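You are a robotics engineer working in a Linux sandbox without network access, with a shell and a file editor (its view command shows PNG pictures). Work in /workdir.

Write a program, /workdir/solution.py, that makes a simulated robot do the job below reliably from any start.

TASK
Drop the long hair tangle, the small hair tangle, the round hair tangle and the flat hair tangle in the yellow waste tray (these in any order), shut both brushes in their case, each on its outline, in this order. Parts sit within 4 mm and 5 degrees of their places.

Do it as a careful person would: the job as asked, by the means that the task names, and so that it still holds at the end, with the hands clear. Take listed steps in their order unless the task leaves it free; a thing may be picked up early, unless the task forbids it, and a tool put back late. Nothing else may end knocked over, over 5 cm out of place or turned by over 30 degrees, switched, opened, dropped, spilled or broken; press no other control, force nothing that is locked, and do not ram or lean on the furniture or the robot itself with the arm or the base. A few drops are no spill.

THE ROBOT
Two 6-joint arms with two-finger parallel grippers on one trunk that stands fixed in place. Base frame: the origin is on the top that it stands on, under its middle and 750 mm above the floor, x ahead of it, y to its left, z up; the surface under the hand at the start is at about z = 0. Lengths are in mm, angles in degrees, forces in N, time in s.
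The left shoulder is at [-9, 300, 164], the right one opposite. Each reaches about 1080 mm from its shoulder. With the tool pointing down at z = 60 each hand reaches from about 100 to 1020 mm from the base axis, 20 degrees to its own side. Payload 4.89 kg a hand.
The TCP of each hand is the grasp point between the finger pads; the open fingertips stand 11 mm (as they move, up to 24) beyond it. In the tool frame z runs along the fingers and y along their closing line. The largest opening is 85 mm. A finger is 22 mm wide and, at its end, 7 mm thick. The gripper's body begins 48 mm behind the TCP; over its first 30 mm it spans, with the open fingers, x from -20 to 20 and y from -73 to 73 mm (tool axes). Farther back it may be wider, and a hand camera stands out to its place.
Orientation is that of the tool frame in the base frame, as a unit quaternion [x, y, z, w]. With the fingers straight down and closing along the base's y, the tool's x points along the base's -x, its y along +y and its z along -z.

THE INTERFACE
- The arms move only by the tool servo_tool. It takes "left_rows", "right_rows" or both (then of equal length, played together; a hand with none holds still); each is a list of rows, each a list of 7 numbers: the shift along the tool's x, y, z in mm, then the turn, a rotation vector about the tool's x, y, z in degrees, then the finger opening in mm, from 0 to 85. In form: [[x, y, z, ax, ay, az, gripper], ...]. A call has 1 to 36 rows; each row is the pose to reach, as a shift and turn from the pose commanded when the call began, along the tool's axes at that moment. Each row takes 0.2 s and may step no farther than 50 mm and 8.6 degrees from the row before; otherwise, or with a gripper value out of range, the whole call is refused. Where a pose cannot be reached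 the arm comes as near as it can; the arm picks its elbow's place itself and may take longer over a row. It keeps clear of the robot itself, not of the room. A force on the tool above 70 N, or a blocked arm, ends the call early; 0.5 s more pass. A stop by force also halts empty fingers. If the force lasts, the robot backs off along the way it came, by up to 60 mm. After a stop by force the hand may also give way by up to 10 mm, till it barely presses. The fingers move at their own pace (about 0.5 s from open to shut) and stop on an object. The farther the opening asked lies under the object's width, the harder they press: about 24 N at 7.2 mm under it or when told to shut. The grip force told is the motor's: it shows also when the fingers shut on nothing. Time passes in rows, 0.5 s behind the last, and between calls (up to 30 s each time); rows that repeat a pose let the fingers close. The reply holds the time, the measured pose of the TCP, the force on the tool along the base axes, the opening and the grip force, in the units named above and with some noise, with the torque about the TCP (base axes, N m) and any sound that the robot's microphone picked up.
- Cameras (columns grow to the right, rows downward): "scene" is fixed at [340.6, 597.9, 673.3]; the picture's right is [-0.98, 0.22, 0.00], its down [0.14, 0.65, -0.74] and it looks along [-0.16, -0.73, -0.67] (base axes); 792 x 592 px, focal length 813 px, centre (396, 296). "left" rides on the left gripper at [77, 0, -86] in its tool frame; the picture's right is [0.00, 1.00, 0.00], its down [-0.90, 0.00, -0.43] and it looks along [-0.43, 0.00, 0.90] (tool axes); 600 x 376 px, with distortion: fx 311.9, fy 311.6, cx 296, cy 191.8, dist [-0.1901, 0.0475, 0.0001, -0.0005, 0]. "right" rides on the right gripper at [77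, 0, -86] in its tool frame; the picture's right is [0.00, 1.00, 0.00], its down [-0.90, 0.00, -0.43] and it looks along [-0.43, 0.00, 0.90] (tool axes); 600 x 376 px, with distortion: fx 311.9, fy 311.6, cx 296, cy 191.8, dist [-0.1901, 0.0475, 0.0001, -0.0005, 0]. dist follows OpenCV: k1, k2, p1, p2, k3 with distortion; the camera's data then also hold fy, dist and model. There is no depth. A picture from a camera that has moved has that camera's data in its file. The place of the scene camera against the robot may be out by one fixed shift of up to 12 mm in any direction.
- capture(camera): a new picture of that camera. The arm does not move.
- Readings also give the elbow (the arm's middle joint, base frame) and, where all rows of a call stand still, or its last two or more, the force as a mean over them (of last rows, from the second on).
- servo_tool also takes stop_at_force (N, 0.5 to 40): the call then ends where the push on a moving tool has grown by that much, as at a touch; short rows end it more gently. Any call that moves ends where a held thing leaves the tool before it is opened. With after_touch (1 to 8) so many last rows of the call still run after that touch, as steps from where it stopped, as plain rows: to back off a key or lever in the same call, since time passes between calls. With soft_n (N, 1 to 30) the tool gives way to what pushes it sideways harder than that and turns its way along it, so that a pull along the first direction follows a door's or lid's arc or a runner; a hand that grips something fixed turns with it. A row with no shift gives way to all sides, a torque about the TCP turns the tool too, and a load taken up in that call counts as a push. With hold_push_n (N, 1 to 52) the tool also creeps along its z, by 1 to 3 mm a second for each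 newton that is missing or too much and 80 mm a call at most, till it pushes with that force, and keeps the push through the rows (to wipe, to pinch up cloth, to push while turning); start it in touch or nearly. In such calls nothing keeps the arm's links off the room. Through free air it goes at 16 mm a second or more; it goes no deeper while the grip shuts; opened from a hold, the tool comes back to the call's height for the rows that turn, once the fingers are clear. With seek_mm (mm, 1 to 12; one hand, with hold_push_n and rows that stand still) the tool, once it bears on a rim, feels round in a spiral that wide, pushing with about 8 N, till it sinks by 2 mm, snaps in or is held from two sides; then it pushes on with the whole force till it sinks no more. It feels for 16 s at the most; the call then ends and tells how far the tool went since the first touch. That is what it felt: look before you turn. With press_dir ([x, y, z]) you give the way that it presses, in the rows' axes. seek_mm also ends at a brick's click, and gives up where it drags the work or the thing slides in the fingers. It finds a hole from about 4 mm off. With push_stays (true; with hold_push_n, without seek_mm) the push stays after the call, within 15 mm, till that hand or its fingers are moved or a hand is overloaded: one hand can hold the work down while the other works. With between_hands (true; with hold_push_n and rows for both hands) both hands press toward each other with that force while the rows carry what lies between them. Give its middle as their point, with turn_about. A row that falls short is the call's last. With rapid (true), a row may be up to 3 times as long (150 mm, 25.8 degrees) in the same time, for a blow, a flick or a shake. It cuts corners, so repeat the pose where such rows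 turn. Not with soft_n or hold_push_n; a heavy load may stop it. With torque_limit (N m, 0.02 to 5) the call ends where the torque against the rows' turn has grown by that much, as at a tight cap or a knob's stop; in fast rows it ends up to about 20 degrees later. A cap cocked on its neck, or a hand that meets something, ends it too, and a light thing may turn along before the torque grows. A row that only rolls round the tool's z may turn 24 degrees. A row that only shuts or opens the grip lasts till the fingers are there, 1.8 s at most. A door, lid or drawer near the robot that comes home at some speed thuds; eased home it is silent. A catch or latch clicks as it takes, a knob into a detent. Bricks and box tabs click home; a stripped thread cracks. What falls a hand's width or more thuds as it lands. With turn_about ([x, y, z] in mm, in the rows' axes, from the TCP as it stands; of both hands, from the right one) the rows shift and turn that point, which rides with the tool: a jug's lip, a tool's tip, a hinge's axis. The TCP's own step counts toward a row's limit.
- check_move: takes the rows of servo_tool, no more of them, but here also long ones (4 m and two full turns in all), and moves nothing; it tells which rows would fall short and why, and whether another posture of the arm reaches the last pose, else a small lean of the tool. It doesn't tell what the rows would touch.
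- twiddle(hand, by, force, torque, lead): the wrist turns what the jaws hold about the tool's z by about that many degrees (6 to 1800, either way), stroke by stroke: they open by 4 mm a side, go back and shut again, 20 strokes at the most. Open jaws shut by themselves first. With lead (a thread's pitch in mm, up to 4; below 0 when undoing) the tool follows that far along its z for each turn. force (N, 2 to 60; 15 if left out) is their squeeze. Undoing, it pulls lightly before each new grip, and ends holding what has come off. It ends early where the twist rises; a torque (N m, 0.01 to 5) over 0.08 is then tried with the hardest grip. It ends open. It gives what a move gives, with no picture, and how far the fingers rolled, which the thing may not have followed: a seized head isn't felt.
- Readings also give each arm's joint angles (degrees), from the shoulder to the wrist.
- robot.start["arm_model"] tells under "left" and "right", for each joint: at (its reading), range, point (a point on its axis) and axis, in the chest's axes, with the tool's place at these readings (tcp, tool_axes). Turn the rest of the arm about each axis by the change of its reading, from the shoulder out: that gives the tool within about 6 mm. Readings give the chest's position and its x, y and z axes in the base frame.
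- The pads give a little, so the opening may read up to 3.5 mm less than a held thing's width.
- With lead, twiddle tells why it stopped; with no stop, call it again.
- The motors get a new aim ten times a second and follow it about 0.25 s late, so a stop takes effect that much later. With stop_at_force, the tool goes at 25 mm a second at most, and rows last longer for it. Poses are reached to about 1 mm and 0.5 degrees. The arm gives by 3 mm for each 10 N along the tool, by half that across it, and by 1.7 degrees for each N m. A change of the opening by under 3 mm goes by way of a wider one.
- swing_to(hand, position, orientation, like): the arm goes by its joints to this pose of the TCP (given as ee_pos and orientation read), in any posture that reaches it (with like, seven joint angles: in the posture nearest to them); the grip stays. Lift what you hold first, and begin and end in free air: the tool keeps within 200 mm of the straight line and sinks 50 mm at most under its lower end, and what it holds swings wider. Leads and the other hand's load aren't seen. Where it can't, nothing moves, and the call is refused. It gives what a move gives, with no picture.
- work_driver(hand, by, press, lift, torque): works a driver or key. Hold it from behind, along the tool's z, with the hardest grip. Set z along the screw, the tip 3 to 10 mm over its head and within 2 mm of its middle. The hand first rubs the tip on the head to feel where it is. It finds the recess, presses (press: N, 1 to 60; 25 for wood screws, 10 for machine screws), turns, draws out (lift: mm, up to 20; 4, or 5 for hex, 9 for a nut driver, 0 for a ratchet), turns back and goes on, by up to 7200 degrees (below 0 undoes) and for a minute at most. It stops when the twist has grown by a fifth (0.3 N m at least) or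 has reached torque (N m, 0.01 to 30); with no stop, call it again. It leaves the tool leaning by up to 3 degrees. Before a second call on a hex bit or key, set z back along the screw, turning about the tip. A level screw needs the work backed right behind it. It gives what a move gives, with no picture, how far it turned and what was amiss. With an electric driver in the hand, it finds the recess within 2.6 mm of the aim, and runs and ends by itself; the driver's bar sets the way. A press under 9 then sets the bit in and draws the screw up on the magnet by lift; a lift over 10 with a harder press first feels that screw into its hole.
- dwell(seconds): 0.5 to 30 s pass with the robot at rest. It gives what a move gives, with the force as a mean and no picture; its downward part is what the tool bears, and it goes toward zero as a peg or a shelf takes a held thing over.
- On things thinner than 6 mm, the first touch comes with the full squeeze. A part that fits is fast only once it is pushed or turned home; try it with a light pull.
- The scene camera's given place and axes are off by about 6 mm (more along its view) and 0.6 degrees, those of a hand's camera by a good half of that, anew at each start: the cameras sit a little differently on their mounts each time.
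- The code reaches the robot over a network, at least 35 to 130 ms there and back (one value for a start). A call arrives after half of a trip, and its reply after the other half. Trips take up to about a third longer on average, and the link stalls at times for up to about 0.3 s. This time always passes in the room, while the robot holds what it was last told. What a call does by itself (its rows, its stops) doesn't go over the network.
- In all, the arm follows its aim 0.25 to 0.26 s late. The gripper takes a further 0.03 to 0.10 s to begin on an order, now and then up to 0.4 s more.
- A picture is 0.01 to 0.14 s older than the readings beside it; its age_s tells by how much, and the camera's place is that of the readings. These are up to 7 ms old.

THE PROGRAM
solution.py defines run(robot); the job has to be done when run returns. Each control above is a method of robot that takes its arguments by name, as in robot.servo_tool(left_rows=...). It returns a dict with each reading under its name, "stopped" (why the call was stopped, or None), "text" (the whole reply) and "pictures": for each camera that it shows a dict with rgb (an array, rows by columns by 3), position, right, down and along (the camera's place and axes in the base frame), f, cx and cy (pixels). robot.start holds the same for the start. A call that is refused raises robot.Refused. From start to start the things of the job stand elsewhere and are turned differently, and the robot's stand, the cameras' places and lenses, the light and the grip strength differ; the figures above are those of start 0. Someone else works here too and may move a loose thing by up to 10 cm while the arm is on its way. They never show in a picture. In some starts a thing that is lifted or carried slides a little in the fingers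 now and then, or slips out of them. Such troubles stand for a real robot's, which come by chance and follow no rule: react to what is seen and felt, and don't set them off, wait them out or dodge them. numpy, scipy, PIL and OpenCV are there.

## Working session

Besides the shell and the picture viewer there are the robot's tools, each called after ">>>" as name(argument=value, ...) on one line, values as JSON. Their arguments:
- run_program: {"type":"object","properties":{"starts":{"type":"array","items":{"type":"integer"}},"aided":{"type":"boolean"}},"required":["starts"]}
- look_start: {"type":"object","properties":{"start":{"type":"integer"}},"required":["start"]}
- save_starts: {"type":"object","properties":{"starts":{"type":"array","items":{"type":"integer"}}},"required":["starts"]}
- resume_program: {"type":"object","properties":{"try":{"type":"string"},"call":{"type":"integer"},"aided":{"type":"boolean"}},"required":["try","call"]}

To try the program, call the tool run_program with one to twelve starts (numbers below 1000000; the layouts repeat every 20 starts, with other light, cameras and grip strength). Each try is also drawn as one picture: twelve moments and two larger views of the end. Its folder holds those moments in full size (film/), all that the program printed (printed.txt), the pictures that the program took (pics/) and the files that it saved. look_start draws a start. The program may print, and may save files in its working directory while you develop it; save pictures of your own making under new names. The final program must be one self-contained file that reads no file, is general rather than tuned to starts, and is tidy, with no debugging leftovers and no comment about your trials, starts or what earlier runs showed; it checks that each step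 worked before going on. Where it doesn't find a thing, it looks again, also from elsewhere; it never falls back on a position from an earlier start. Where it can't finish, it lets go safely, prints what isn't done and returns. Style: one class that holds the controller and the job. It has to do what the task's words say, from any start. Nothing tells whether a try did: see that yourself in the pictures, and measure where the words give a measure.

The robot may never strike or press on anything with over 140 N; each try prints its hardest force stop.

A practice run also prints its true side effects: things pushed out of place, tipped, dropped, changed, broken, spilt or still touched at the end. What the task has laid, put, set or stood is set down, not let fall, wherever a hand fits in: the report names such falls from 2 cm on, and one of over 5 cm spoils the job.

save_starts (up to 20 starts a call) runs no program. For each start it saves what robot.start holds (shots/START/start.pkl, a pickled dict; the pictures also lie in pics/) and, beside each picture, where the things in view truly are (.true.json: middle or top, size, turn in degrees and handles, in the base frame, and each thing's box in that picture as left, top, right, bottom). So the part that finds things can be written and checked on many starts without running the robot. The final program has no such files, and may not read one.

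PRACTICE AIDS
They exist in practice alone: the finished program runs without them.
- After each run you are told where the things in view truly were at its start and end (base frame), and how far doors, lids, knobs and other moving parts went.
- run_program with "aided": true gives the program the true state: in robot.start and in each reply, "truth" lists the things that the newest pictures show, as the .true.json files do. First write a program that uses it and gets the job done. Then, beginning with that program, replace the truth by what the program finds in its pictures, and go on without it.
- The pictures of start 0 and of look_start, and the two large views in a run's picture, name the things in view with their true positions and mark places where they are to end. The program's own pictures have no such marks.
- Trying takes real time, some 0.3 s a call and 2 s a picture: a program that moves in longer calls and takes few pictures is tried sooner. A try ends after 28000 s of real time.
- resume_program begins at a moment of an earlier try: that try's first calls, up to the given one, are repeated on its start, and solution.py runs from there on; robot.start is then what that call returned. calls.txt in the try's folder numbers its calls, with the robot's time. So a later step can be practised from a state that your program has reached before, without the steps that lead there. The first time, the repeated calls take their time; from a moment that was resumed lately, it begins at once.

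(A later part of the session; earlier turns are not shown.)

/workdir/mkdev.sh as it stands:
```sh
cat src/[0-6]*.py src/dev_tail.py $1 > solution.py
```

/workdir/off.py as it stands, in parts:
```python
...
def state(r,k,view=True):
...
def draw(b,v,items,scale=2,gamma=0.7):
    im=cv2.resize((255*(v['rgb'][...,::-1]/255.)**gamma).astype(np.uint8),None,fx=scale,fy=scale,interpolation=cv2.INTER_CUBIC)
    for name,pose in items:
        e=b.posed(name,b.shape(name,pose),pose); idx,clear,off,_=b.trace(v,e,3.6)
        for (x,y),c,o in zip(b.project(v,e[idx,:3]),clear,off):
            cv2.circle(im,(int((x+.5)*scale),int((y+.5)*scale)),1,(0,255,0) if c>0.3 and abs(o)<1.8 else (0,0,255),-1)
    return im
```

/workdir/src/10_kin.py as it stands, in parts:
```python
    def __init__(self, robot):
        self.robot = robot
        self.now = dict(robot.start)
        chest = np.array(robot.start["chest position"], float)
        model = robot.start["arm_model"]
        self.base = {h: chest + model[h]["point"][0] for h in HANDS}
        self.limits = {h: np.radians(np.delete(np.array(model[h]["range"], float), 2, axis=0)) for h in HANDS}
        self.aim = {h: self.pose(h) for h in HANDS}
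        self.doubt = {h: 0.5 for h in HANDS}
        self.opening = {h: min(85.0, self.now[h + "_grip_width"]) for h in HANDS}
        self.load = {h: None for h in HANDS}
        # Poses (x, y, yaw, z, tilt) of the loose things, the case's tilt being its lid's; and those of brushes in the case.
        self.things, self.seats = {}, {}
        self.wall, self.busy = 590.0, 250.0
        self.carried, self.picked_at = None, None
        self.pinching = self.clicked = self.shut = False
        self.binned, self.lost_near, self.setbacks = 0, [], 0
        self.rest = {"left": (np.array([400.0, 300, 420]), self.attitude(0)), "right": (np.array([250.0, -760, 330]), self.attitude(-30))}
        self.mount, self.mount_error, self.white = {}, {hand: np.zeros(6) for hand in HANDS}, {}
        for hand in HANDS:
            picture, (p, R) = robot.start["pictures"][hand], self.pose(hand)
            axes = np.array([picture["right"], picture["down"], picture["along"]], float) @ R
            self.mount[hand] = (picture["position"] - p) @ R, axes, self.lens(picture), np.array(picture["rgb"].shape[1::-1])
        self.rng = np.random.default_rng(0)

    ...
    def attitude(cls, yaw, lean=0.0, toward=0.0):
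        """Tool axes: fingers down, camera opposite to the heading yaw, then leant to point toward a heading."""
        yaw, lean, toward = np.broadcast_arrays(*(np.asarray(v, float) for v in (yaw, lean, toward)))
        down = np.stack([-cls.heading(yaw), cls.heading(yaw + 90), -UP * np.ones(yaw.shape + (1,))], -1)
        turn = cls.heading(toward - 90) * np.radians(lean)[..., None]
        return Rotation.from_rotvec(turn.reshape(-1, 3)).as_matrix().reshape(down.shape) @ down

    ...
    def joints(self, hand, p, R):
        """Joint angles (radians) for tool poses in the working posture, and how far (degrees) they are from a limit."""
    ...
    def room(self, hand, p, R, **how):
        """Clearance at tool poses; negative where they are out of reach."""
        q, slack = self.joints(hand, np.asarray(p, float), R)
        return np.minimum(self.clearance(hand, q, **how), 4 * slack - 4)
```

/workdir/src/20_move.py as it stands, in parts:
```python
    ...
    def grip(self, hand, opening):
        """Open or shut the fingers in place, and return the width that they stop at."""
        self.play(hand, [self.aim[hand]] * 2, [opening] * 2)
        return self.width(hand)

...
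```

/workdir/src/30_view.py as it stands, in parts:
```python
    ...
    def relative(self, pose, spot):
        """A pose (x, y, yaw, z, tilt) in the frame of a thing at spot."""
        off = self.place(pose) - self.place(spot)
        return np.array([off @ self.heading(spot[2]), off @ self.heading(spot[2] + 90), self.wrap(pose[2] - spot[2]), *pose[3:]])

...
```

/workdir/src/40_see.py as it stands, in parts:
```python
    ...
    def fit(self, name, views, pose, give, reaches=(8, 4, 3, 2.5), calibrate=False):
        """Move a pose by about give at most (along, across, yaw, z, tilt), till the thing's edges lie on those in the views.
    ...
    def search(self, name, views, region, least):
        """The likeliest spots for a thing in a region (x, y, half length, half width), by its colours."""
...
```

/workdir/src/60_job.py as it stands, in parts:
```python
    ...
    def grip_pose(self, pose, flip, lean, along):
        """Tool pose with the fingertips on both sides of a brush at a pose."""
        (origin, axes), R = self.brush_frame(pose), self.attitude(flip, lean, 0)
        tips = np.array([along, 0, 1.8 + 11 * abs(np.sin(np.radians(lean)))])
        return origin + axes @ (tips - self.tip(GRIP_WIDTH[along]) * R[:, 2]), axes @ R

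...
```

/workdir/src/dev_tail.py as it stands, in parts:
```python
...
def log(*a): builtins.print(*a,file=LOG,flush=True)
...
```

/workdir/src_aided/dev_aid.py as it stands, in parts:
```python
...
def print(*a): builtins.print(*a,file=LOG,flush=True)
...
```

View /workdir/runs/019_start22/film.png

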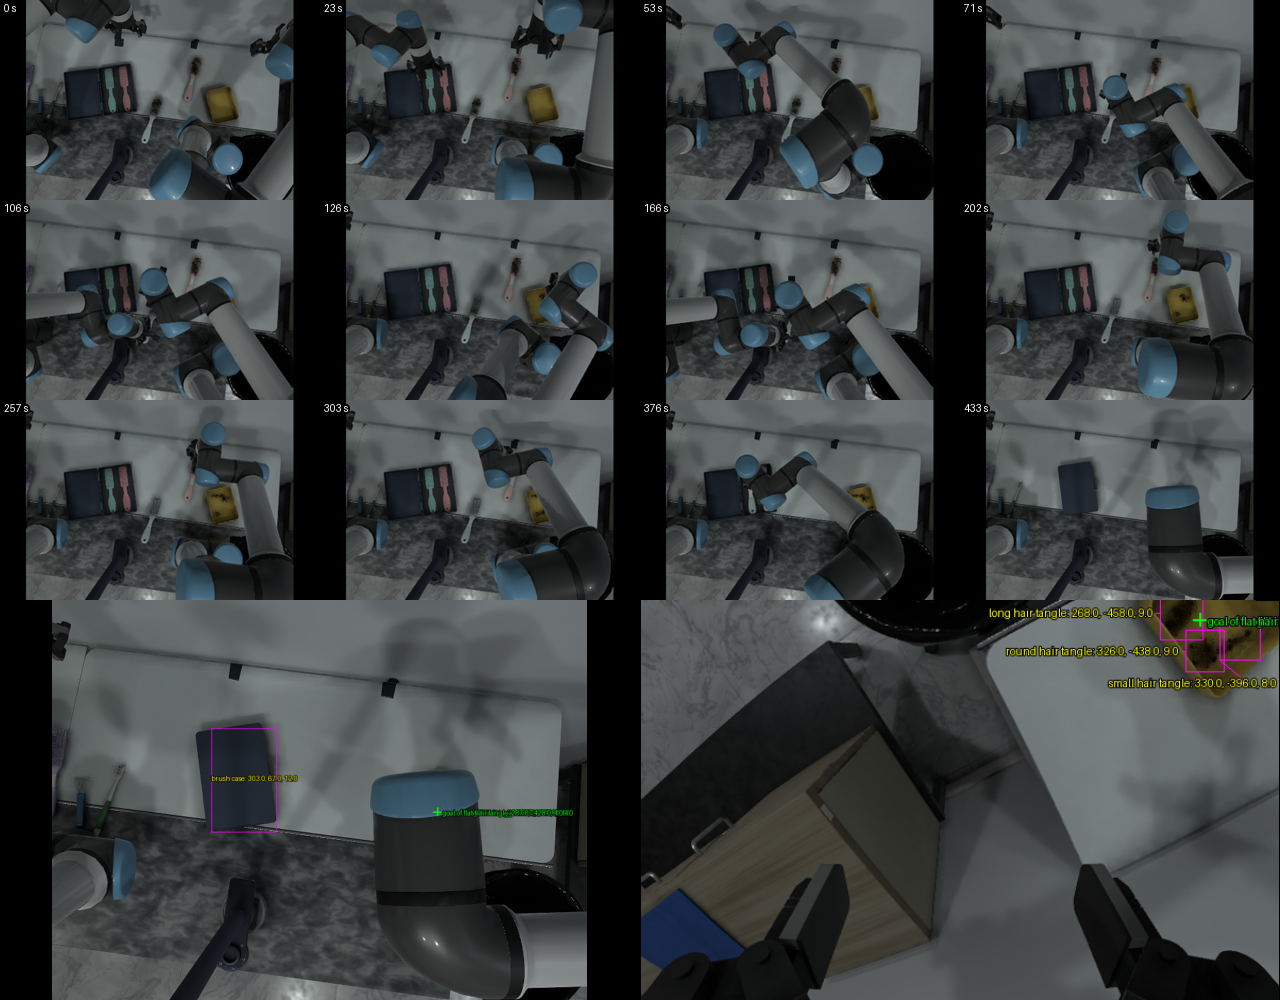

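```bash
cd /workdir && cat > t.py <<'EOF'
from off import *
b,v=state('018',34,False)
for yaw in (-30,0,30,45,60):
    print(yaw,b.room('right',np.array([250.,-760,330]),b.attitude(yaw),opening=85), np.degrees(b.joints('right',np.array([250.,-760,330]),b.attitude(yaw))[0]))
EOF
python t.py; sed -i 's/np.array(\[250.0, -760, 330\]), self.attitude(-30))/np.array([250.0, -760, 330]), self.attitude(45))/' src/10_kin.py; sh mkdev.sh
```

```text
-30 108.54362738013552 [-80.93 -17.33 107.    89.66  90.   -50.93]
0 110.99193530903491 [-80.93 -17.33 107.    89.66  90.   -80.93]
30 110.99193530903491 [ -80.93  -17.33  107.     89.66   90.   -110.93]
45 110.99193530903491 [ -80.93  -17.33  107.     89.66   90.   -125.93]
60 110.99193530903491 [ -80.93  -17.33  107.     89.66   90.   -140.93]
```

>>> run_program(starts=[1004,1005,1006,1007,1008,1009,1010,1011])

```text
start 1004: the program ran to its end; ended at 517 s after 205 calls; force stops 0; side effects: none; picture: runs/020_start1004/film.png
truly, at the start (base frame, mm): long hair tangle middle [292.0, -539.0, 32.0]; waste tray top [352.0, -745.0, 4.0], turned -91.0 degrees; small hair tangle middle [335.0, -544.0, 32.0]; round hair tangle middle [337.0, -407.0, 32.0]; flat hair tangle middle [299.0, -397.0, 32.0]; brush case middle [366.0, -176.0, 12.0], turned -75.0 degrees; mint hairbrush middle [261.0, -381.0, 14.0], turned -20.0 degrees; pink hairbrush middle [248.0, -544.0, 14.0], turned 0.0 degrees; brush case lid middle [325.0, -17.0, 16.0], turned to 175.4 degrees (shut 0.0, open 176.0); yellow waste tray middle [352.0, -745.0, 18.0], turned -91.0 degrees; old toothbrush middle [210.0, 65.0, 9.0], turned -10.0 degrees
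truly, at the end (base frame, mm): long hair tangle middle [318.0, -766.0, 9.0]; waste tray top [352.0, -745.0, 4.0], turned -91.0 degrees; small hair tangle middle [393.0, -726.0, 8.0]; round hair tangle middle [388.0, -771.0, 9.0]; flat hair tangle middle [319.0, -725.0, 8.0]; brush case middle [370.0, -178.0, 12.0], turned -76.0 degrees; spray bottle trigger middle [353.0, 545.0, 225.0], turned to -0.0 degrees (shut 0.0, open 20.0); yellow waste tray middle [352.0, -745.0, 18.0], turned -91.0 degrees; plastic cup middle [355.0, 300.0, 50.0], turned -90.0 degrees; spray bottle middle [390.0, 545.0, 135.0], turned 0.0 degrees; hair dryer middle [417.0, 412.0, 35.0], turned -90.0 degrees; lilac hairbrush middle [256.0, 210.0, 14.0], turned 3.0 degrees; sponge middle [200.0, 300.0, 16.0]
truly, parts that move: brush case lid turns from 0 (shut) to 176 (open) degrees: 175.4 at the start, -0 to 175.6 on the way, -0 at the end; spray bottle trigger turns from 0 (shut) to 20 (open) degrees: -0 at the start, -0 to -0 on the way, -0 at the end; hair dryer switch slides from 0 (shut) to 24 (open) mm: -0 at the start, -0 to -0 on the way, -0 at the end; centre table drawer slides from 0 (shut) to 344 (open) mm: 0 at the start, 0 to 0 on the way, 0 at the end; top right table drawer slides from 0 (shut) to 344 (open) mm: 0 at the start, 0 to 0 on the way, 0 at the end; middle right table drawer slides from 0 (shut) to 344 (open) mm: 0 at the start, 0 to 0 on the way, 0 at the end
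The job is done.
seats [array([ 0. , -0.5, -0.1]), array([-0.1,  0.6, -0.2])]

start 1005: the program ran to its end; ended at 476 s after 196 calls; force stops 0; side effects: none; picture: runs/020_start1005/film.png
truly, at the start (base frame, mm): long hair tangle middle [358.0, -526.0, 32.0]; waste tray top [432.0, -685.0, 4.0], turned -115.0 degrees; small hair tangle middle [399.0, -537.0, 32.0]; round hair tangle middle [433.0, -388.0, 32.0]; flat hair tangle middle [394.0, -396.0, 32.0]; brush case middle [284.0, -186.0, 12.0], turned -28.0 degrees; mint hairbrush middle [354.0, -399.0, 14.0], turned 7.0 degrees; pink hairbrush middle [313.0, -524.0, 14.0], turned -8.0 degrees; yellow waste tray middle [432.0, -685.0, 18.0], turned -115.0 degrees
truly, at the end (base frame, mm): long hair tangle middle [395.0, -689.0, 9.0]; waste tray top [432.0, -685.0, 4.0], turned -115.0 degrees; small hair tangle middle [474.0, -675.0, 9.0]; round hair tangle middle [456.0, -722.0, 11.0]; flat hair tangle middle [413.0, -651.0, 8.0]; brush case middle [287.0, -188.0, 12.0], turned -27.0 degrees; yellow waste tray middle [432.0, -685.0, 18.0], turned -115.0 degrees
truly, parts that move: hair dryer switch slides from 0 (shut) to 24 (open) mm: -0 at the start, -0 to -0 on the way, -0 at the end; brush case lid turns from 0 (shut) to 176 (open) degrees: 176 at the start, -0 to 176 on the way, -0 at the end
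The job is done.
seats [array([-0.2,  1.6,  0.4]), array([ 0.5, -0.6, -0.1])]

start 1006: the program ran to its end; ended at 580 s after 253 calls; force stops 0; side effects: none; picture: runs/020_start1006/film.png
truly, at the start (base frame, mm): long hair tangle middle [520.0, -489.0, 32.0]; waste tray top [319.0, -610.0, 4.0], turned -91.0 degrees; small hair tangle middle [562.0, -499.0, 32.0]; round hair tangle middle [456.0, -319.0, 32.0]; flat hair tangle middle [417.0, -312.0, 32.0]; brush case middle [425.0, -104.0, 12.0], turned -106.0 degrees; mint hairbrush middle [378.0, -301.0, 14.0], turned -14.0 degrees; pink hairbrush middle [475.0, -488.0, 14.0], turned -7.0 degrees; brush case lid middle [471.0, 53.0, 15.0], turned to 176.0 degrees (shut 0.0, open 176.0); yellow waste tray middle [319.0, -610.0, 18.0], turned -91.0 degrees; old toothbrush middle [260.0, 165.0, 8.0], turned -10.0 degrees
truly, at the end (base frame, mm): long hair tangle middle [284.0, -628.0, 10.0]; waste tray top [319.0, -610.0, 4.0], turned -91.0 degrees; small hair tangle middle [360.0, -589.0, 8.0]; round hair tangle middle [349.0, -637.0, 9.0]; flat hair tangle middle [283.0, -584.0, 8.0]; brush case middle [425.0, -110.0, 12.0], turned -106.0 degrees; yellow waste tray middle [319.0, -610.0, 18.0], turned -91.0 degrees; lilac hairbrush middle [306.0, 310.0, 14.0], turned 3.0 degrees; brush-cleaning rake middle [251.0, 230.0, 7.0], turned 10.0 degrees
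truly, parts that move: brush case lid turns from 0 (shut) to 176 (open) degrees: 176 at the start, -0 to 176 on the way, -0 at the end; hair dryer switch slides from 0 (shut) to 24 (open) mm: -0 at the start, -0 to -0 on the way, -0 at the end
Setback: the mint brush does not go down into its place.
The job is done.
seats [array([ 0.6, -0.7,  0.2]), array([-0.1,  0.2, -0.1])]

start 1007: the program ran to its end; ended at 466 s after 192 calls; force stops 0; side effects: none; picture: runs/020_start1007/film.png
truly, at the start (base frame, mm): long hair tangle middle [358.0, -448.0, 32.0]; waste tray top [344.0, -612.0, 4.0], turned -72.0 degrees; small hair tangle middle [400.0, -453.0, 32.0]; round hair tangle middle [499.0, -328.0, 32.0]; flat hair tangle middle [460.0, -335.0, 32.0]; brush case middle [320.0, -121.0, 12.0], turned -137.0 degrees; mint hairbrush middle [420.0, -337.0, 14.0], turned 6.0 degrees; pink hairbrush middle [313.0, -452.0, 14.0], turned 0.0 degrees; brush case lid middle [439.0, -8.0, 15.0], turned to 176.0 degrees (shut 0.0, open 176.0)
truly, at the end (base frame, mm): long hair tangle middle [322.0, -644.0, 9.0]; waste tray top [344.0, -612.0, 4.0], turned -72.0 degrees; small hair tangle middle [361.0, -582.0, 8.0]; round hair tangle middle [382.0, -623.0, 9.0]; flat hair tangle middle [303.0, -601.0, 8.0]; brush case middle [315.0, -122.0, 12.0], turned -136.0 degrees; mint hairbrush middle [339.0, -97.0, 19.0], turned -45.0 degrees; yellow waste tray middle [344.0, -612.0, 18.0], turned -72.0 degrees; plastic cup middle [405.0, 400.0, 50.0], turned -90.0 degrees; spray bottle trigger middle [403.0, 645.0, 225.0], turned to -0.0 degrees (shut 0.0, open 20.0); lilac hairbrush middle [306.0, 310.0, 14.0], turned 3.0 degrees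; sponge middle [250.0, 400.0, 16.0]; brush-cleaning rake middle [251.0, 230.0, 7.0], turned 10.0 degrees
truly, parts that move: brush case lid turns from 0 (shut) to 176 (open) degrees: 176 at the start, -0 to 176 on the way, -0 at the end; spray bottle trigger turns from 0 (shut) to 20 (open) degrees: -0 at the start, -0 to -0 on the way, -0 at the end; top right table drawer slides from 0 (shut) to 344 (open) mm: 0 at the start, 0 to 0 on the way, 0 at the end
The job is done.
seats [array([ 0.8, -0.9,  0.6]), array([ 0.7, -1. ,  0.4])]

start 1008: the program ran to its end; ended at 449 s after 188 calls; force stops 0; side effects: none; picture: runs/020_start1008/film.png
truly, at the start (base frame, mm): long hair tangle middle [407.0, -449.0, 32.0]; waste tray top [349.0, -621.0, 4.0], turned -90.0 degrees; small hair tangle middle [450.0, -455.0, 32.0]; round hair tangle middle [345.0, -329.0, 32.0]; flat hair tangle middle [306.0, -337.0, 32.0]; brush case middle [355.0, -185.0, 12.0], turned -79.0 degrees; mint hairbrush middle [266.0, -341.0, 14.0], turned 8.0 degrees; pink hairbrush middle [363.0, -454.0, 14.0], turned 0.0 degrees; yellow waste tray middle [349.0, -621.0, 18.0], turned -90.0 degrees; brush case lid middle [324.0, -24.0, 15.0], turned to 176.0 degrees (shut 0.0, open 176.0); old toothbrush middle [260.0, 165.0, 8.0], turned -10.0 degrees
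truly, at the end (base frame, mm): long hair tangle middle [319.0, -645.0, 9.0]; waste tray top [349.0, -621.0, 4.0], turned -90.0 degrees; small hair tangle middle [384.0, -584.0, 8.0]; round hair tangle middle [380.0, -645.0, 9.0]; flat hair tangle middle [305.0, -587.0, 8.0]; brush case middle [357.0, -184.0, 12.0], turned -79.0 degrees; yellow waste tray middle [349.0, -621.0, 18.0], turned -90.0 degrees; plastic cup middle [405.0, 400.0, 50.0], turned -90.0 degrees; spray bottle trigger middle [403.0, 645.0, 225.0], turned to -0.0 degrees (shut 0.0, open 20.0); lilac hairbrush middle [306.0, 310.0, 14.0], turned 3.0 degrees; sponge middle [250.0, 400.0, 16.0]; brush-cleaning rake middle [251.0, 230.0, 7.0], turned 10.0 degrees
truly, parts that move: brush case lid turns from 0 (shut) to 176 (open) degrees: 176 at the start, -0 to 176 on the way, -0 at the end; spray bottle trigger turns from 0 (shut) to 20 (open) degrees: -0 at the start, -0 to -0 on the way, -0 at the end; top right table drawer slides from 0 (shut) to 344 (open) mm: 0 at the start, 0 to 0 on the way, 0 at the end
The job is done.
seats [array([-0.5,  0.2, -0.2]), array([ 0. ,  2.5, -0.1])]

start 1009: the program ran to its end; ended at 438 s after 186 calls; force stops 0; side effects: none; picture: runs/020_start1009/film.png
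truly, at the start (base frame, mm): long hair tangle middle [399.0, -338.0, 32.0]; waste tray top [315.0, -522.0, 4.0], turned -119.0 degrees; small hair tangle middle [441.0, -337.0, 32.0]; round hair tangle middle [332.0, -151.0, 32.0]; flat hair tangle middle [293.0, -158.0, 32.0]; brush case middle [378.0, 37.0, 12.0], turned -151.0 degrees; mint hairbrush middle [253.0, -159.0, 14.0], turned 5.0 degrees; pink hairbrush middle [355.0, -349.0, 14.0], turned 9.0 degrees; brush case lid middle [521.0, 117.0, 15.0], turned to 176.0 degrees (shut 0.0, open 176.0); yellow waste tray middle [315.0, -522.0, 18.0], turned -119.0 degrees
truly, at the end (base frame, mm): long hair tangle middle [274.0, -516.0, 9.0]; waste tray top [315.0, -522.0, 4.0], turned -119.0 degrees; small hair tangle middle [351.0, -520.0, 8.0]; round hair tangle middle [333.0, -559.0, 12.0]; flat hair tangle middle [298.0, -485.0, 8.0]; brush case middle [375.0, 35.0, 12.0], turned -150.0 degrees; mint hairbrush middle [404.0, 54.0, 19.0], turned -60.0 degrees; pink hairbrush middle [343.0, 18.0, 19.0], turned -60.0 degrees; yellow waste tray middle [315.0, -522.0, 18.0], turned -119.0 degrees; plastic cup middle [405.0, 500.0, 50.0], turned -90.0 degrees; lilac hairbrush middle [306.0, 410.0, 14.0], turned 3.0 degrees; brush-cleaning rake middle [251.0, 330.0, 7.0], turned 10.0 degrees; old toothbrush middle [260.0, 265.0, 8.0], turned -10.0 degrees
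truly, parts that move: brush case lid turns from 0 (shut) to 176 (open) degrees: 176 at the start, -0 to 176 on the way, -0 at the end
The job is done.
seats [array([-0.4, -2. ,  0.5]), array([ 0.1, -0.3,  0.6])]

start 1010: the program ran to its end; ended at 437 s after 183 calls; force stops 0; side effects: none; picture: runs/020_start1010/film.png
truly, at the start (base frame, mm): long hair tangle middle [345.0, -254.0, 32.0]; waste tray top [344.0, -394.0, 4.0], turned -90.0 degrees; small hair tangle middle [388.0, -252.0, 32.0]; round hair tangle middle [441.0, -117.0, 32.0]; flat hair tangle middle [402.0, -113.0, 32.0]; brush case middle [330.0, 135.0, 12.0], turned 149.0 degrees; mint hairbrush middle [362.0, -105.0, 14.0], turned -9.0 degrees; pink hairbrush middle [302.0, -266.0, 14.0], turned 9.0 degrees; brush case lid middle [471.0, 51.0, 15.0], turned to 176.0 degrees (shut 0.0, open 176.0); yellow waste tray middle [344.0, -394.0, 18.0], turned -90.0 degrees
truly, at the end (base frame, mm): small hair tangle middle [376.0, -380.0, 8.0]; round hair tangle middle [379.0, -415.0, 12.0]; brush case lid middle [326.0, 137.0, 39.0], turned to -0.0 degrees (shut 0.0, open 176.0)
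truly, parts that move: brush case lid turns from 0 (shut) to 176 (open) degrees: 176 at the start, -0 to 176 on the way, -0 at the end
The job is done.
seats [array([0.9, 0.4, 0.4]), array([0.2, 0.6, 0.1])]

start 1011: the program ran to its end; ended at 462 s after 192 calls; force stops 0; side effects: none; picture: runs/020_start1011/film.png
truly, at the start (base frame, mm): long hair tangle middle [460.0, -567.0, 32.0]; waste tray top [452.0, -696.0, 4.0], turned -88.0 degrees; small hair tangle middle [503.0, -570.0, 32.0]; round hair tangle middle [369.0, -424.0, 32.0]; flat hair tangle middle [330.0, -429.0, 32.0]; brush case middle [327.0, -188.0, 12.0], turned -147.0 degrees; mint hairbrush middle [289.0, -429.0, 14.0], turned 3.0 degrees; pink hairbrush middle [416.0, -574.0, 14.0], turned 3.0 degrees; brush case lid middle [463.0, -98.0, 15.0], turned to 176.0 degrees (shut 0.0, open 176.0); old toothbrush middle [260.0, 65.0, 8.0], turned -10.0 degrees; brush-cleaning rake middle [251.0, 130.0, 7.0], turned 10.0 degrees; lilac hairbrush middle [306.0, 210.0, 14.0], turned 3.0 degrees; yellow waste tray middle [452.0, -696.0, 18.0], turned -88.0 degrees
truly, at the end (base frame, mm): long hair tangle middle [415.0, -713.0, 9.0]; waste tray top [452.0, -696.0, 4.0], turned -88.0 degrees; small hair tangle middle [479.0, -689.0, 8.0]; round hair tangle middle [487.0, -721.0, 9.0]; flat hair tangle middle [421.0, -672.0, 8.0]; brush case middle [327.0, -193.0, 12.0], turned -145.0 degrees; spray bottle trigger middle [403.0, 545.0, 225.0], turned to -0.0 degrees (shut 0.0, open 20.0); plastic cup middle [405.0, 300.0, 50.0], turned -90.0 degrees; yellow waste tray middle [452.0, -696.0, 18.0], turned -88.0 degrees; spray bottle middle [440.0, 545.0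, 135.0], turned 0.0 degrees; hair dryer middle [467.0, 412.0, 35.0], turned -90.0 degrees; lilac hairbrush middle [306.0, 210.0, 14.0], turned 3.0 degrees; sponge middle [250.0, 300.0, 16.0]; hair dryer plug middle [278.0, 525.0, 41.0], turned -90.0 degrees
truly, parts that move: brush case lid turns from 0 (shut) to 176 (open) degrees: 176 at the start, -0 to 176 on the way, -0 at the end; spray bottle trigger turns from 0 (shut) to 20 (open) degrees: -0 at the start, -0 to -0 on the way, -0 at the end; hair dryer switch slides from 0 (shut) to 24 (open) mm: -0 at the start, -0 to -0 on the way, -0 at the end; top right table drawer slides from 0 (shut) to 344 (open) mm: 0 at the start, 0 to 0 on the way, 0 at the end
The job is done.
seats [array([-1.4,  0.1,  1. ]), array([ 0.4, -1.7,  1. ])]
```

```bash
cd /workdir && sed -n '/stow mint/,/stow pink/p' runs/020_start1006/log.txt | grep -v '^ *\[' | cut -c1-330 | sed 's/np.float64//g; s/array//g'
```

```text
281 stow mint
281 inspect mint
    pic 29 right stow/inspect
     fit mint -> (([ 378.52, -299.81,  -12.77,    0.  ,    0.  ]), 199, (0.8197569159101923))
284 inspect case right
    pic 30 right stow/inspect
     fit case -> (([ 424.74, -103.85, -106.09,    0.  ,  176.  ]), 636, (0.9564241248923742))
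288 carry mint [434.43 -70.22 -16.09   4.     0.  ] ('right', 0, 12, -13.0)
    pic 31 right stow/carry/take_hold
     fit mint -> (([ 377.79, -299.45,  -13.05,    0.  ,    0.  ]), 157, (0.664833128594154))
     agree (156, (0.7658766306805738))
     unmoved mint -> True
    play stow/carry/take_hold/move right None off [ 0.51 -0.5   0.77] w 35.2 
    pic 32 right stow/carry
     agree (231, (0.7506473836216399))
     unmoved case -> True
     fit mint -> (([429.8 , -67.2 , -15.98,  55.98,   5.07]), 76, (0.8276504200727647))
     fit mint -> (([429.43, -67.07, -15.95,  56.51,   5.49]), 76, (0.8778718816434934))
     fit mint -> (([434.14, -68.32, -15.87,  49.31,  -0.6 ]), 86, (0.790279894420271))
     fit mint -> (([434.03, -68.24, -15.83,  49.07,  -1.19]), 86, (0.7902641141842046))
     fit mint -> (([429.56, -67.14, -15.97,  56.72,   6.14]), 76, (0.8550525380487953))
     landing_pose right -> (([423.79, -67.48,  24.76]), ([[-0.96,  0.28,  0.11],
    play stow/carry/move right stopped in row 7 (right hand): the force on the tool changed by as much as was asked; the commanded pose now lies on the row's line, as far along as the tool got off [ 0.61 -0.32 16.94] w 20.3 
    pic 33 right stow/carry
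     agree (230, (0.7400218063152594))
     unmoved case -> True
     fit mint -> (([430.24, -69.05, -16.59,  53.12,   7.98]), 80, (0.8768671748973388))
     fit mint -> (([429.95, -68.96, -16.58,  53.59,   8.35]), 80, (0.9192616471546792))
     fit mint -> (([433.87, -70.01, -16.47,  47.21,   2.78]), 89, (0.7206113604281787))
     fit mint -> (([433.85, -70.03, -16.49,  46.83,   2.01]), 89, (0.7297145922981189))
     fit mint -> (([430.04, -69.01, -16.6 ,  53.86,   9.17]), 80, (0.9189624630773687))
     landing_pose right -> (([423.36, -67.73,  27.34]), ([[-0.96,  0.27,  0.06],
    play stow/carry/move right stopped in row 8 (right hand): the force on the tool changed by as much as was asked; the commanded pose now lies on the row's line, as far along as the tool got off [ 0.54  0.03 16.06] w 20.3 
    pic 34 right stow/carry
     agree (231, (0.7647182100693148))
     unmoved case -> True
     fit mint -> (([430.18, -68.94, -16.17,  52.99,  10.19]), 81, (0.9067875061193951))
     fit mint -> (([429.87, -68.84, -16.16,  53.51,  10.62]), 81, (0.9066134564944041))
     fit mint -> (([434.32, -70.03, -16.08,  46.49,   4.59]), 89, (0.7254982492801284))
     fit mint -> (([434.35, -70.05, -16.08,  45.99,   3.68]), 89, (0.7400445110859882))
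     fit mint -> (([429.91, -68.85, -16.16,  53.89,  11.54]), 81, (0.90620966622314))
     landing_pose right -> (([424.19, -67.75,  28.04]), ([[-0.96,  0.28,  0.03],
    play stow/carry/move right stopped in row 8 (right hand): the force on the tool changed by as much as was asked; the commanded pose now lies on the row's line, as far along as the tool got off [-0.19  0.65 16.66] w 20.3 
   ! carry the mint brush does not go down into its place {'left': (0.0, [401.0, 302.8, 419.0]), 'right': (20.3, [423.5, -66.2, 73.5])}
   ! stow the mint brush does not go down into its place {'left': (0.0, [401.0, 302.8, 419.0]), 'right': (20.3, [423.5, -66.2, 73.5])}
>> Setback: the mint brush does not go down into its place.
329 back_off
    play back_off/move right stopped in row 13 (right hand): the force on the tool changed by as much as was asked; the commanded pose now lies on the row's line, as far along as the tool got off [ 0.31 -0.1   9.87] w 19.6 
340 survey
    pic 35 left survey
    pic 36 right survey
    pic 37 right survey
     search case -> [((424.0), (-104.0), np.int64(-108))]
     search tray -> [((320.0), (-608.0), np.int64(-92)), ((332.0), (-612.0), np.int64(-176))]
     search mint -> [((376.0), (-300.0), np.int64(-16)), ((240.0), (-268.0), np.int64(168)), ((348.0), (-296.0), np.int64(168))]
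     search pink -> [((476.0), (-484.0), np.int64(-4)), ((332.0), (-468.0), np.int64(172))]
356 stow mint
356 inspect mint
    pic 38 right stow/inspect
     fit mint -> (([ 378.15, -299.36,  -13.09,    0.  ,    0.  ]), 199, (0.8463165814814446))
365 inspect case left
    pic 39 left stow/inspect
     fit case -> (([ 427.14, -105.52, -105.93,    0.  ,  176.  ]), 651, (0.8767906471823117))
378 carry mint [436.74 -71.86 -15.93   4.     0.  ] ('right', 0, -12, -13.0)
    pic 40 right stow/carry/take_hold
     fit mint -> (([ 377.56, -298.54,  -12.71,    0.  ,    0.  ]), 199, (0.6738754231384191))
     agree (199, (0.7796299693815522))
     unmoved mint -> True
    play stow/carry/take_hold/move right None off [ 0.69 -0.03 -0.43] w 35.3 
    pic 41 right stow/carry
     agree (219, (0.9417060292657876))
     unmoved case -> True
     fit mint -> (([440.6 , -71.33, -16.  ,  48.59,   2.62]), 102, (0.9413444311522312))
     fit mint -> (([440.47, -71.3 , -16.  ,  49.3 ,   3.27]), 102, (0.9412844965601855))
     fit mint -> (([440.72, -71.36, -16.  ,  48.11,   2.2 ]), 102, (0.9413768799376268))
     fit mint -> (([440.87, -71.42, -15.99,  46.4 ,   0.42]), 101, (0.9404207646429839))
     fit mint -> (([440.27, -71.26, -16.  ,  50.89,   4.73]), 103, (0.9420991896730021))
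     landing_pose right -> (([428.53, -69.86,  30.5 ]), ([[-0.92,  0.28, -0.28],
    play stow/carry/move right stopped in row 11 (right hand): the force on the tool changed by as much as was asked; the commanded pose now lies on the row's line, as far along as the tool got off [ 1.07 -0.64  7.2 ] w 20.7 
409 inspect mint
    pic 42 right stow/inspect
     fit mint -> (([438.34, -72.59, -15.8 ,   4.  ,   0.  ]), 139, (0.9655027448705745))
     fit case -> (([ 425.8 , -104.71, -106.12,    0.  ,  176.  ]), 350, (0.7758681233283904))
     relative [438.34 -72.59 -15.8    4.     0.  ] -> [ 3.14 -0.66  0.32  4.    0.  ]
413 inspect case left
    pic 43 left stow/inspect
     fit case -> (([ 427.43, -105.39, -105.91,    0.  ,  176.  ]), 435, (0.8334239248641835))
426 carry mint [437.02 -71.73 -15.91   4.     0.  ] ('right', 0, 12, -13.0)
    pic 44 right stow/carry/take_hold
     fit mint -> (([438.85, -72.12, -15.98,   4.  ,   0.  ]), 103, (0.8516782604171119))
     agree (97, (0.9470821674753123))
     unmoved mint -> True
    play stow/carry/take_hold/move right None off [ 0.42 -0.12  0.17] w 35.6 
    pic 45 right stow/carry
     agree (230, (0.7360508445043525))
     unmoved case -> True
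     fit mint -> (([436.44, -70.11, -16.06,  51.52,  -0.17]), 81, (0.6785543903596986))
     fit mint -> (([431.11, -68.73, -16.2 ,  59.28,   6.26]), 68, (0.8412015405485924))
     fit mint -> (([436.97, -70.25, -16.06,  50.74,  -0.82]), 84, (0.6947670191909892))
     fit mint -> (([436.82, -70.18, -16.04,  50.51,  -1.41]), 84, (0.6947526837368357))
     fit mint -> (([431.32, -68.75, -16.16,  59.55,   7.07]), 69, (0.844090187788804))
     landing_pose right -> (([427.17, -69.49,  21.58]), ([[-0.96,  0.27,  0.09],
    play stow/carry/move right stopped in row 7 (right hand): the force on the tool changed by as much as was asked; the commanded pose now lies on the row's line, as far along as the tool got off [ 0.13  0.79 16.02] w 21.3 
    pic 46 right stow/carry
     agree (232, (0.7267052100511019))
     unmoved case -> True
     fit mint -> (([432.85, -70.27, -16.45,  54.88,  11.41]), 78, (0.9025287871771951))
     fit mint -> (([432.74, -70.27, -16.48,  55.05,  11.58]), 78, (0.9024506958157754))
     fit mint -> (([437.78, -71.63, -16.4 ,  47.21,   4.84]), 89, (0.815059210907054))
     fit mint -> (([437.83, -71.64, -16.39,  46.69,   3.95]), 89, (0.8151707451144524))
     fit mint -> (([432.78, -70.25, -16.46,  55.41,  12.44]), 78, (0.902023769263279))
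     landing_pose right -> (([427.35, -69.61,  26.  ]), ([[-0.96,  0.27,  0.01],
    play stow/carry/move right stopped in row 8 (right hand): the force on the tool changed by as much as was asked; the commanded pose now lies on the row's line, as far along as the tool got off [ 0.25  0.21 12.5 ] w 21.3 
    pic 47 right stow/carry
     agree (233, (0.739498056229112))
     unmoved case -> True
     fit mint -> (([433.24, -69.54, -16.01,  53.26,  13.32]), 83, (0.8840760573021709))
     fit mint -> (([433.09, -69.49, -15.98,  53.57,  13.7 ]), 83, (0.8475390617341488))
     fit mint -> (([437.38, -70.6 , -15.93,  47.42,   8.83]), 90, (0.9271648520450941))
     fit mint -> (([437.39, -70.6 , -15.92,  46.91,   7.72]), 90, (0.9275169770348097))
     fit mint -> (([432.97, -69.43, -15.98,  54.24,  14.89]), 84, (0.8472805149726214))
     landing_pose right -> (([422.72, -68.14,  35.85]), ([[-0.96,  0.27,  0.08],
    play stow/carry/move right stopped in row 12 (right hand): the force on the tool changed by as much as was asked; the commanded pose now lies on the row's line, as far along as the tool got off [0.28 0.04 2.05] w 21.3 
474 inspect mint
    pic 48 right stow/inspect
     fit mint -> (([437.34, -70.87, -15.78,   4.  ,   0.  ]), 139, (0.965502744870575))
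     fit case -> (([ 428.5 , -104.13, -106.01,    0.  ,  176.  ]), 251, (0.7410914738820994))
     relative [437.34 -70.87 -15.78   4.     0.  ] -> [-0.68 -0.59  0.23  4.    0.  ]
     relative [437.34 -70.87 -15.78   4.     0.  ] -> [-34.41  -0.68  90.23   4.     0.  ]
478 stow pink
```

```bash
cd /workdir && cat > t.py <<'EOF'
from off import *
ims=[]
for k,poses in ((32,[(434.14, -68.32, -15.87,  49.31,  -0.6),(429.43, -67.07, -15.95,  56.51,   5.49)]),(41,[(440.6 , -71.33, -16.  ,  48.59,   2.62)]),(47,[(437.38, -70.6 , -15.93,  47.42,   8.83)])):
    b,v=state('020_start1006',k)
    for p in poses:
        im=draw(b,v,[('mint',np.array(p))],scale=2); ims.append(im[:,300:900])
cv2.imwrite('v/a.png',np.vstack([np.hstack(ims[:2]),np.hstack(ims[2:])]))
EOF
python t.py
```

```text
(no output)
```

View /workdir/v/a.png

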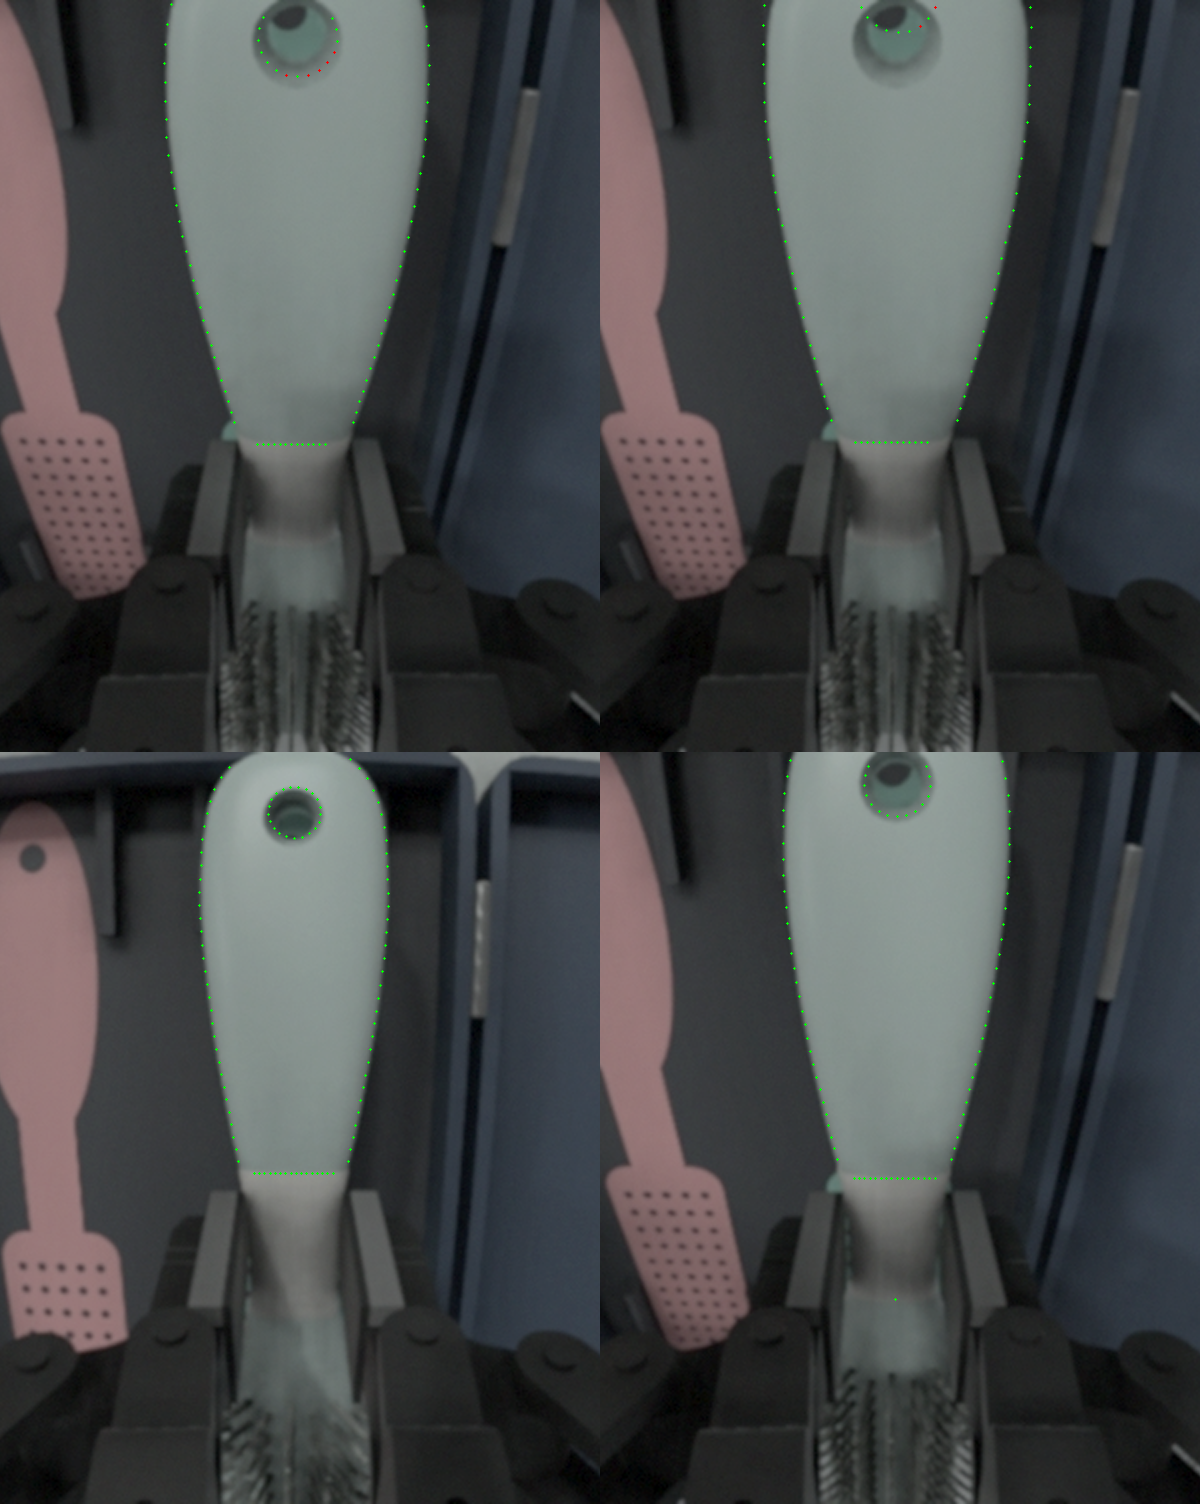

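```bash
cd /workdir && cat > t.py <<'EOF'
from off import *
import re
from scipy.spatial.transform import Rotation
rows=[]
for d in sorted(glob.glob('runs/01[89]*')+glob.glob('runs/020*')):
    L=open(d+'/log.txt').read()
    for m in re.finditer(r"carry (\w+) \[([^\]]*)\] \('(\w+)', (-?\d+), (-?\d+), (-?[\d.]+)\)(.*?)(?=\n\d+ inspect)\n[^\n]*\n *pic (\d+)[^\n]*\n *fit \w+ -> \(array\(\[([^\]]*)\]",L,re.S):
        col,goal,hand,flip,lean,along,body,k2,after=m.groups()
        goal=np.array(goal.split(),float); after=np.array(after.split(','),float)
        pics=re.findall(r'pic (\d+) \w+ stow/carry\n',body)
        if len(pics)!=1 or goal[3]==0: continue
        lp=np.array(re.search(r'landing_pose \w+ -> \(array\(\[([^\]]*)\]',body).group(1).split(','),float)
        off=np.array(re.findall(r'stow/carry/move .* off \[([^\]]*)\]',body)[-1].split(),float)
        b,v=state(d,int(pics[0])); grip=(int(flip),int(lean),float(along))
        (p,R),(now,axes)=b.grip_pose(goal,*grip),b.pose(hand)
        expected = goal + (*(now - p)[:2], Rotation.from_matrix(axes @ R.T).as_rotvec(degrees=True)[2], (now - p)[2], 0)
        pose,c,s=b.fit(col,[v],expected,(3,1,0.7,0,0),(4,3,2.5))
        est=b.relative(pose,expected)[:3]
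        land=lp+off; landed=goal+(*(land-p)[:2],0,0,0)
        act=b.relative(after,landed)[:2]
        print(d[5:],col,hand,grip[:2],'est',est,c,round(s,2),'act',act,'z',round(land[2]-4-p[2],1)); rows.append([*est[:2],*act])
r=np.array(rows); print('act rms',np.sqrt((r[:,2:]**2).mean(0)),'resid',np.sqrt(((r[:,2:]-r[:,:2])**2).mean(0)),'means',r.mean(0))
EOF
python t.py
```

```text
018_start20 mint right (0, 12) est [0.6  0.11 0.05] 95 0.9 act [ 0.54 -1.51] z 0.8
019_start21 mint right (0, 12) est [ 0.45  0.87 -0.84] 79 0.87 act [1.11 0.34] z 0.5
019_start21 pink right (0, -12) est [ 1.73  0.58 -0.57] 90 0.93 act [2.02 0.87] z 0.8
019_start22 mint right (0, -12) est [-1.13 -0.12  0.18] 99 0.94 act [-1.39 -1.21] z 0.8
019_start22 pink right (0, 0) est [-0.14  0.09 -0.45] 94 0.91 act [-0.05  0.15] z 2.0
019_start23 mint right (0, -12) est [ 1.67 -1.29 -0.09] 111 0.75 act [1.45 0.33] z 0.7
019_start23 pink right (0, 0) est [ 1.91 -1.51 -0.24] 100 0.76 act [ 2.36 -0.92] z 1.6
020_start1004 mint right (0, -12) est [ 1.4   0.44 -0.35] 104 0.87 act [3.27 1.34] z 1.4
020_start1004 pink right (0, 0) est [-0.71  0.49 -0.45] 97 0.9 act [0.42 1.23] z 0.7
020_start1005 mint right (0, -12) est [0.58 0.3  0.03] 103 0.94 act [0.99 1.35] z 1.1
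020_start1005 pink right (0, 0) est [ 1.36 -0.1   0.12] 95 0.93 act [ 2.11 -0.51] z 0.4
020_start1006 mint right (0, -12) est [1.74 0.27 0.01] 99 0.72 act [0.94 0.39] z 2.3
020_start1006 pink right (0, 0) est [-0.28  0.73 -0.31] 87 0.92 act [-0.07  1.84] z 1.6
020_start1007 mint right (0, -12) est [-1.25  0.95 -0.33] 93 0.9 act [-0.13  0.71] z 0.6
020_start1007 pink right (0, 12) est [ 0.95  0.94 -0.1 ] 88 0.89 act [0.58 1.21] z 1.4
020_start1008 mint right (0, 12) est [-0.31  0.65 -0.52] 90 0.89 act [-0.24  1.74] z 0.8
020_start1008 pink right (0, 0) est [-1.91  0.79 -0.48] 89 0.93 act [-0.94  1.84] z 2.0
020_start1009 pink right (0, 0) est [-0.15  0.33  0.05] 84 0.92 act [ 0.13 -0.21] z 1.7
020_start1010 mint right (0, -12) est [0.8  1.14 0.06] 107 0.86 act [1.65 0.07] z 1.1
020_start1010 pink left (0, -12) est [-0.23  0.03 -0.4 ] 112 0.72 act [1.17 0.93] z -0.8
020_start1011 mint right (0, -12) est [2.43 1.03 0.18] 105 0.9 act [3.09 1.23] z 0.7
020_start1011 pink right (0, 0) est [1.74 0.84 0.07] 98 0.93 act [1.99 0.84] z 0.4
act rms [1.53 1.09] resid [0.76 0.85] means [0.51 0.34 0.96 0.55]
```

```bash
cd /workdir && cat > jumps.py <<'EOF'
import re,sys,glob,numpy as np
for d in sorted(sum((glob.glob('runs/%s*'%a) for a in sys.argv[1:]),[])):
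    L=open(d+'/log.txt').read().replace('np.float64','').replace('np.int64','').replace('array','')
    last={}; out=[]; low=[]
    for line in L.split('\n'):
        m=re.match(r' +search (\w+) -> \[\(\(([-\d.]+)\), \(([-\d.]+)\)',line)
        if m and m.group(1) not in last: last[m.group(1)]=np.array([float(m.group(2)),float(m.group(3))])
        m=re.match(r'\d+ (carry|slide_clear) (\w+)',line)
        if m: last.pop(m.group(2),None); out.append(line[:14].split(' ',1)[1][:7]) if 'slide' in line else 0; carrying=m.group(2)
        m=re.match(r' +fit (\w+) -> \(\(\[([^\]]*)\]\), (\d+), \(([\d.]+)',line)
        if m:
            n=m.group(1); p=np.array(m.group(2).split(','),float)
            if n in last and float(m.group(4))>0.5 and p[3]<2:
                if np.linalg.norm(p[:2]-last[n])>12: out.append(f'{n} jump {p[:2]-last[n]}')
                last[n]=p[:2]
            if float(m.group(4))<0.66: low.append((n,round(float(m.group(4)),2)))
    ag=[round(float(a),2) for a in re.findall(r'agree \(\d+, \(([\d.]+)\)\)\n +unmoved',L) if float(a)<0.55]
    print(d[5:],out,'lowfit',low,'lowagree',ag,'tray',re.findall(r'hair_in_tray.*-> (\d+)',L),'left' if 'left tool' in L or 'left the tool' in L else '', 'lay' if 'lay_else' in L else '','press' if 'press_lid' in L else '')
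EOF
python jumps.py 018 019 020
```

```text
018_start20 [] lowfit [('mint', 0.65)] lowagree [] tray ['694', '151', '188', '823']  lay 
019_start21 ['tray jump [-2.72 11.8 ]'] lowfit [('case', 0.45), ('case', 0.45), ('case', 0.45)] lowagree [] tray ['679', '124', '156', '908']   
019_start22 [] lowfit [('case', 0.54), ('mint', 0.57)] lowagree [] tray ['773', '197', '315', '881']   
019_start23 [] lowfit [('case', 0.49), ('case', 0.58), ('case', 0.55), ('case', 0.55)] lowagree [0.53] tray ['976', '196', '378', '777']   
020_start1004 [] lowfit [('mint', 0.54), ('case', 0.61), ('case', 0.61), ('case', 0.61)] lowagree [] tray ['676', '135', '208', '913']  lay 
020_start1005 [] lowfit [('case', 0.58), ('mint', 0.66)] lowagree [] tray ['635', '117', '152', '896']  lay 
020_start1006 [] lowfit [] lowagree [0.55] tray ['648', '146', '160', '951']   
020_start1007 [] lowfit [] lowagree [0.55] tray ['718', '175', '231', '985']  lay 
020_start1008 [] lowfit [('mint', 0.59), ('mint', 0.59)] lowagree [] tray ['655', '185', '218', '861']  lay 
020_start1009 [] lowfit [('case', 0.49), ('case', 0.49), ('case', 0.49), ('mint', 0.63)] lowagree [] tray ['594', '159', '172', '961']   
020_start1010 [] lowfit [('case', 0.58), ('case', 0.58), ('case', 0.58)] lowagree [0.52] tray ['714', '195', '244', '817']   
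020_start1011 [] lowfit [('case', 0.59), ('mint', 0.54), ('mint', 0.52)] lowagree [] tray ['579', '156', '132', '889']  lay 
```

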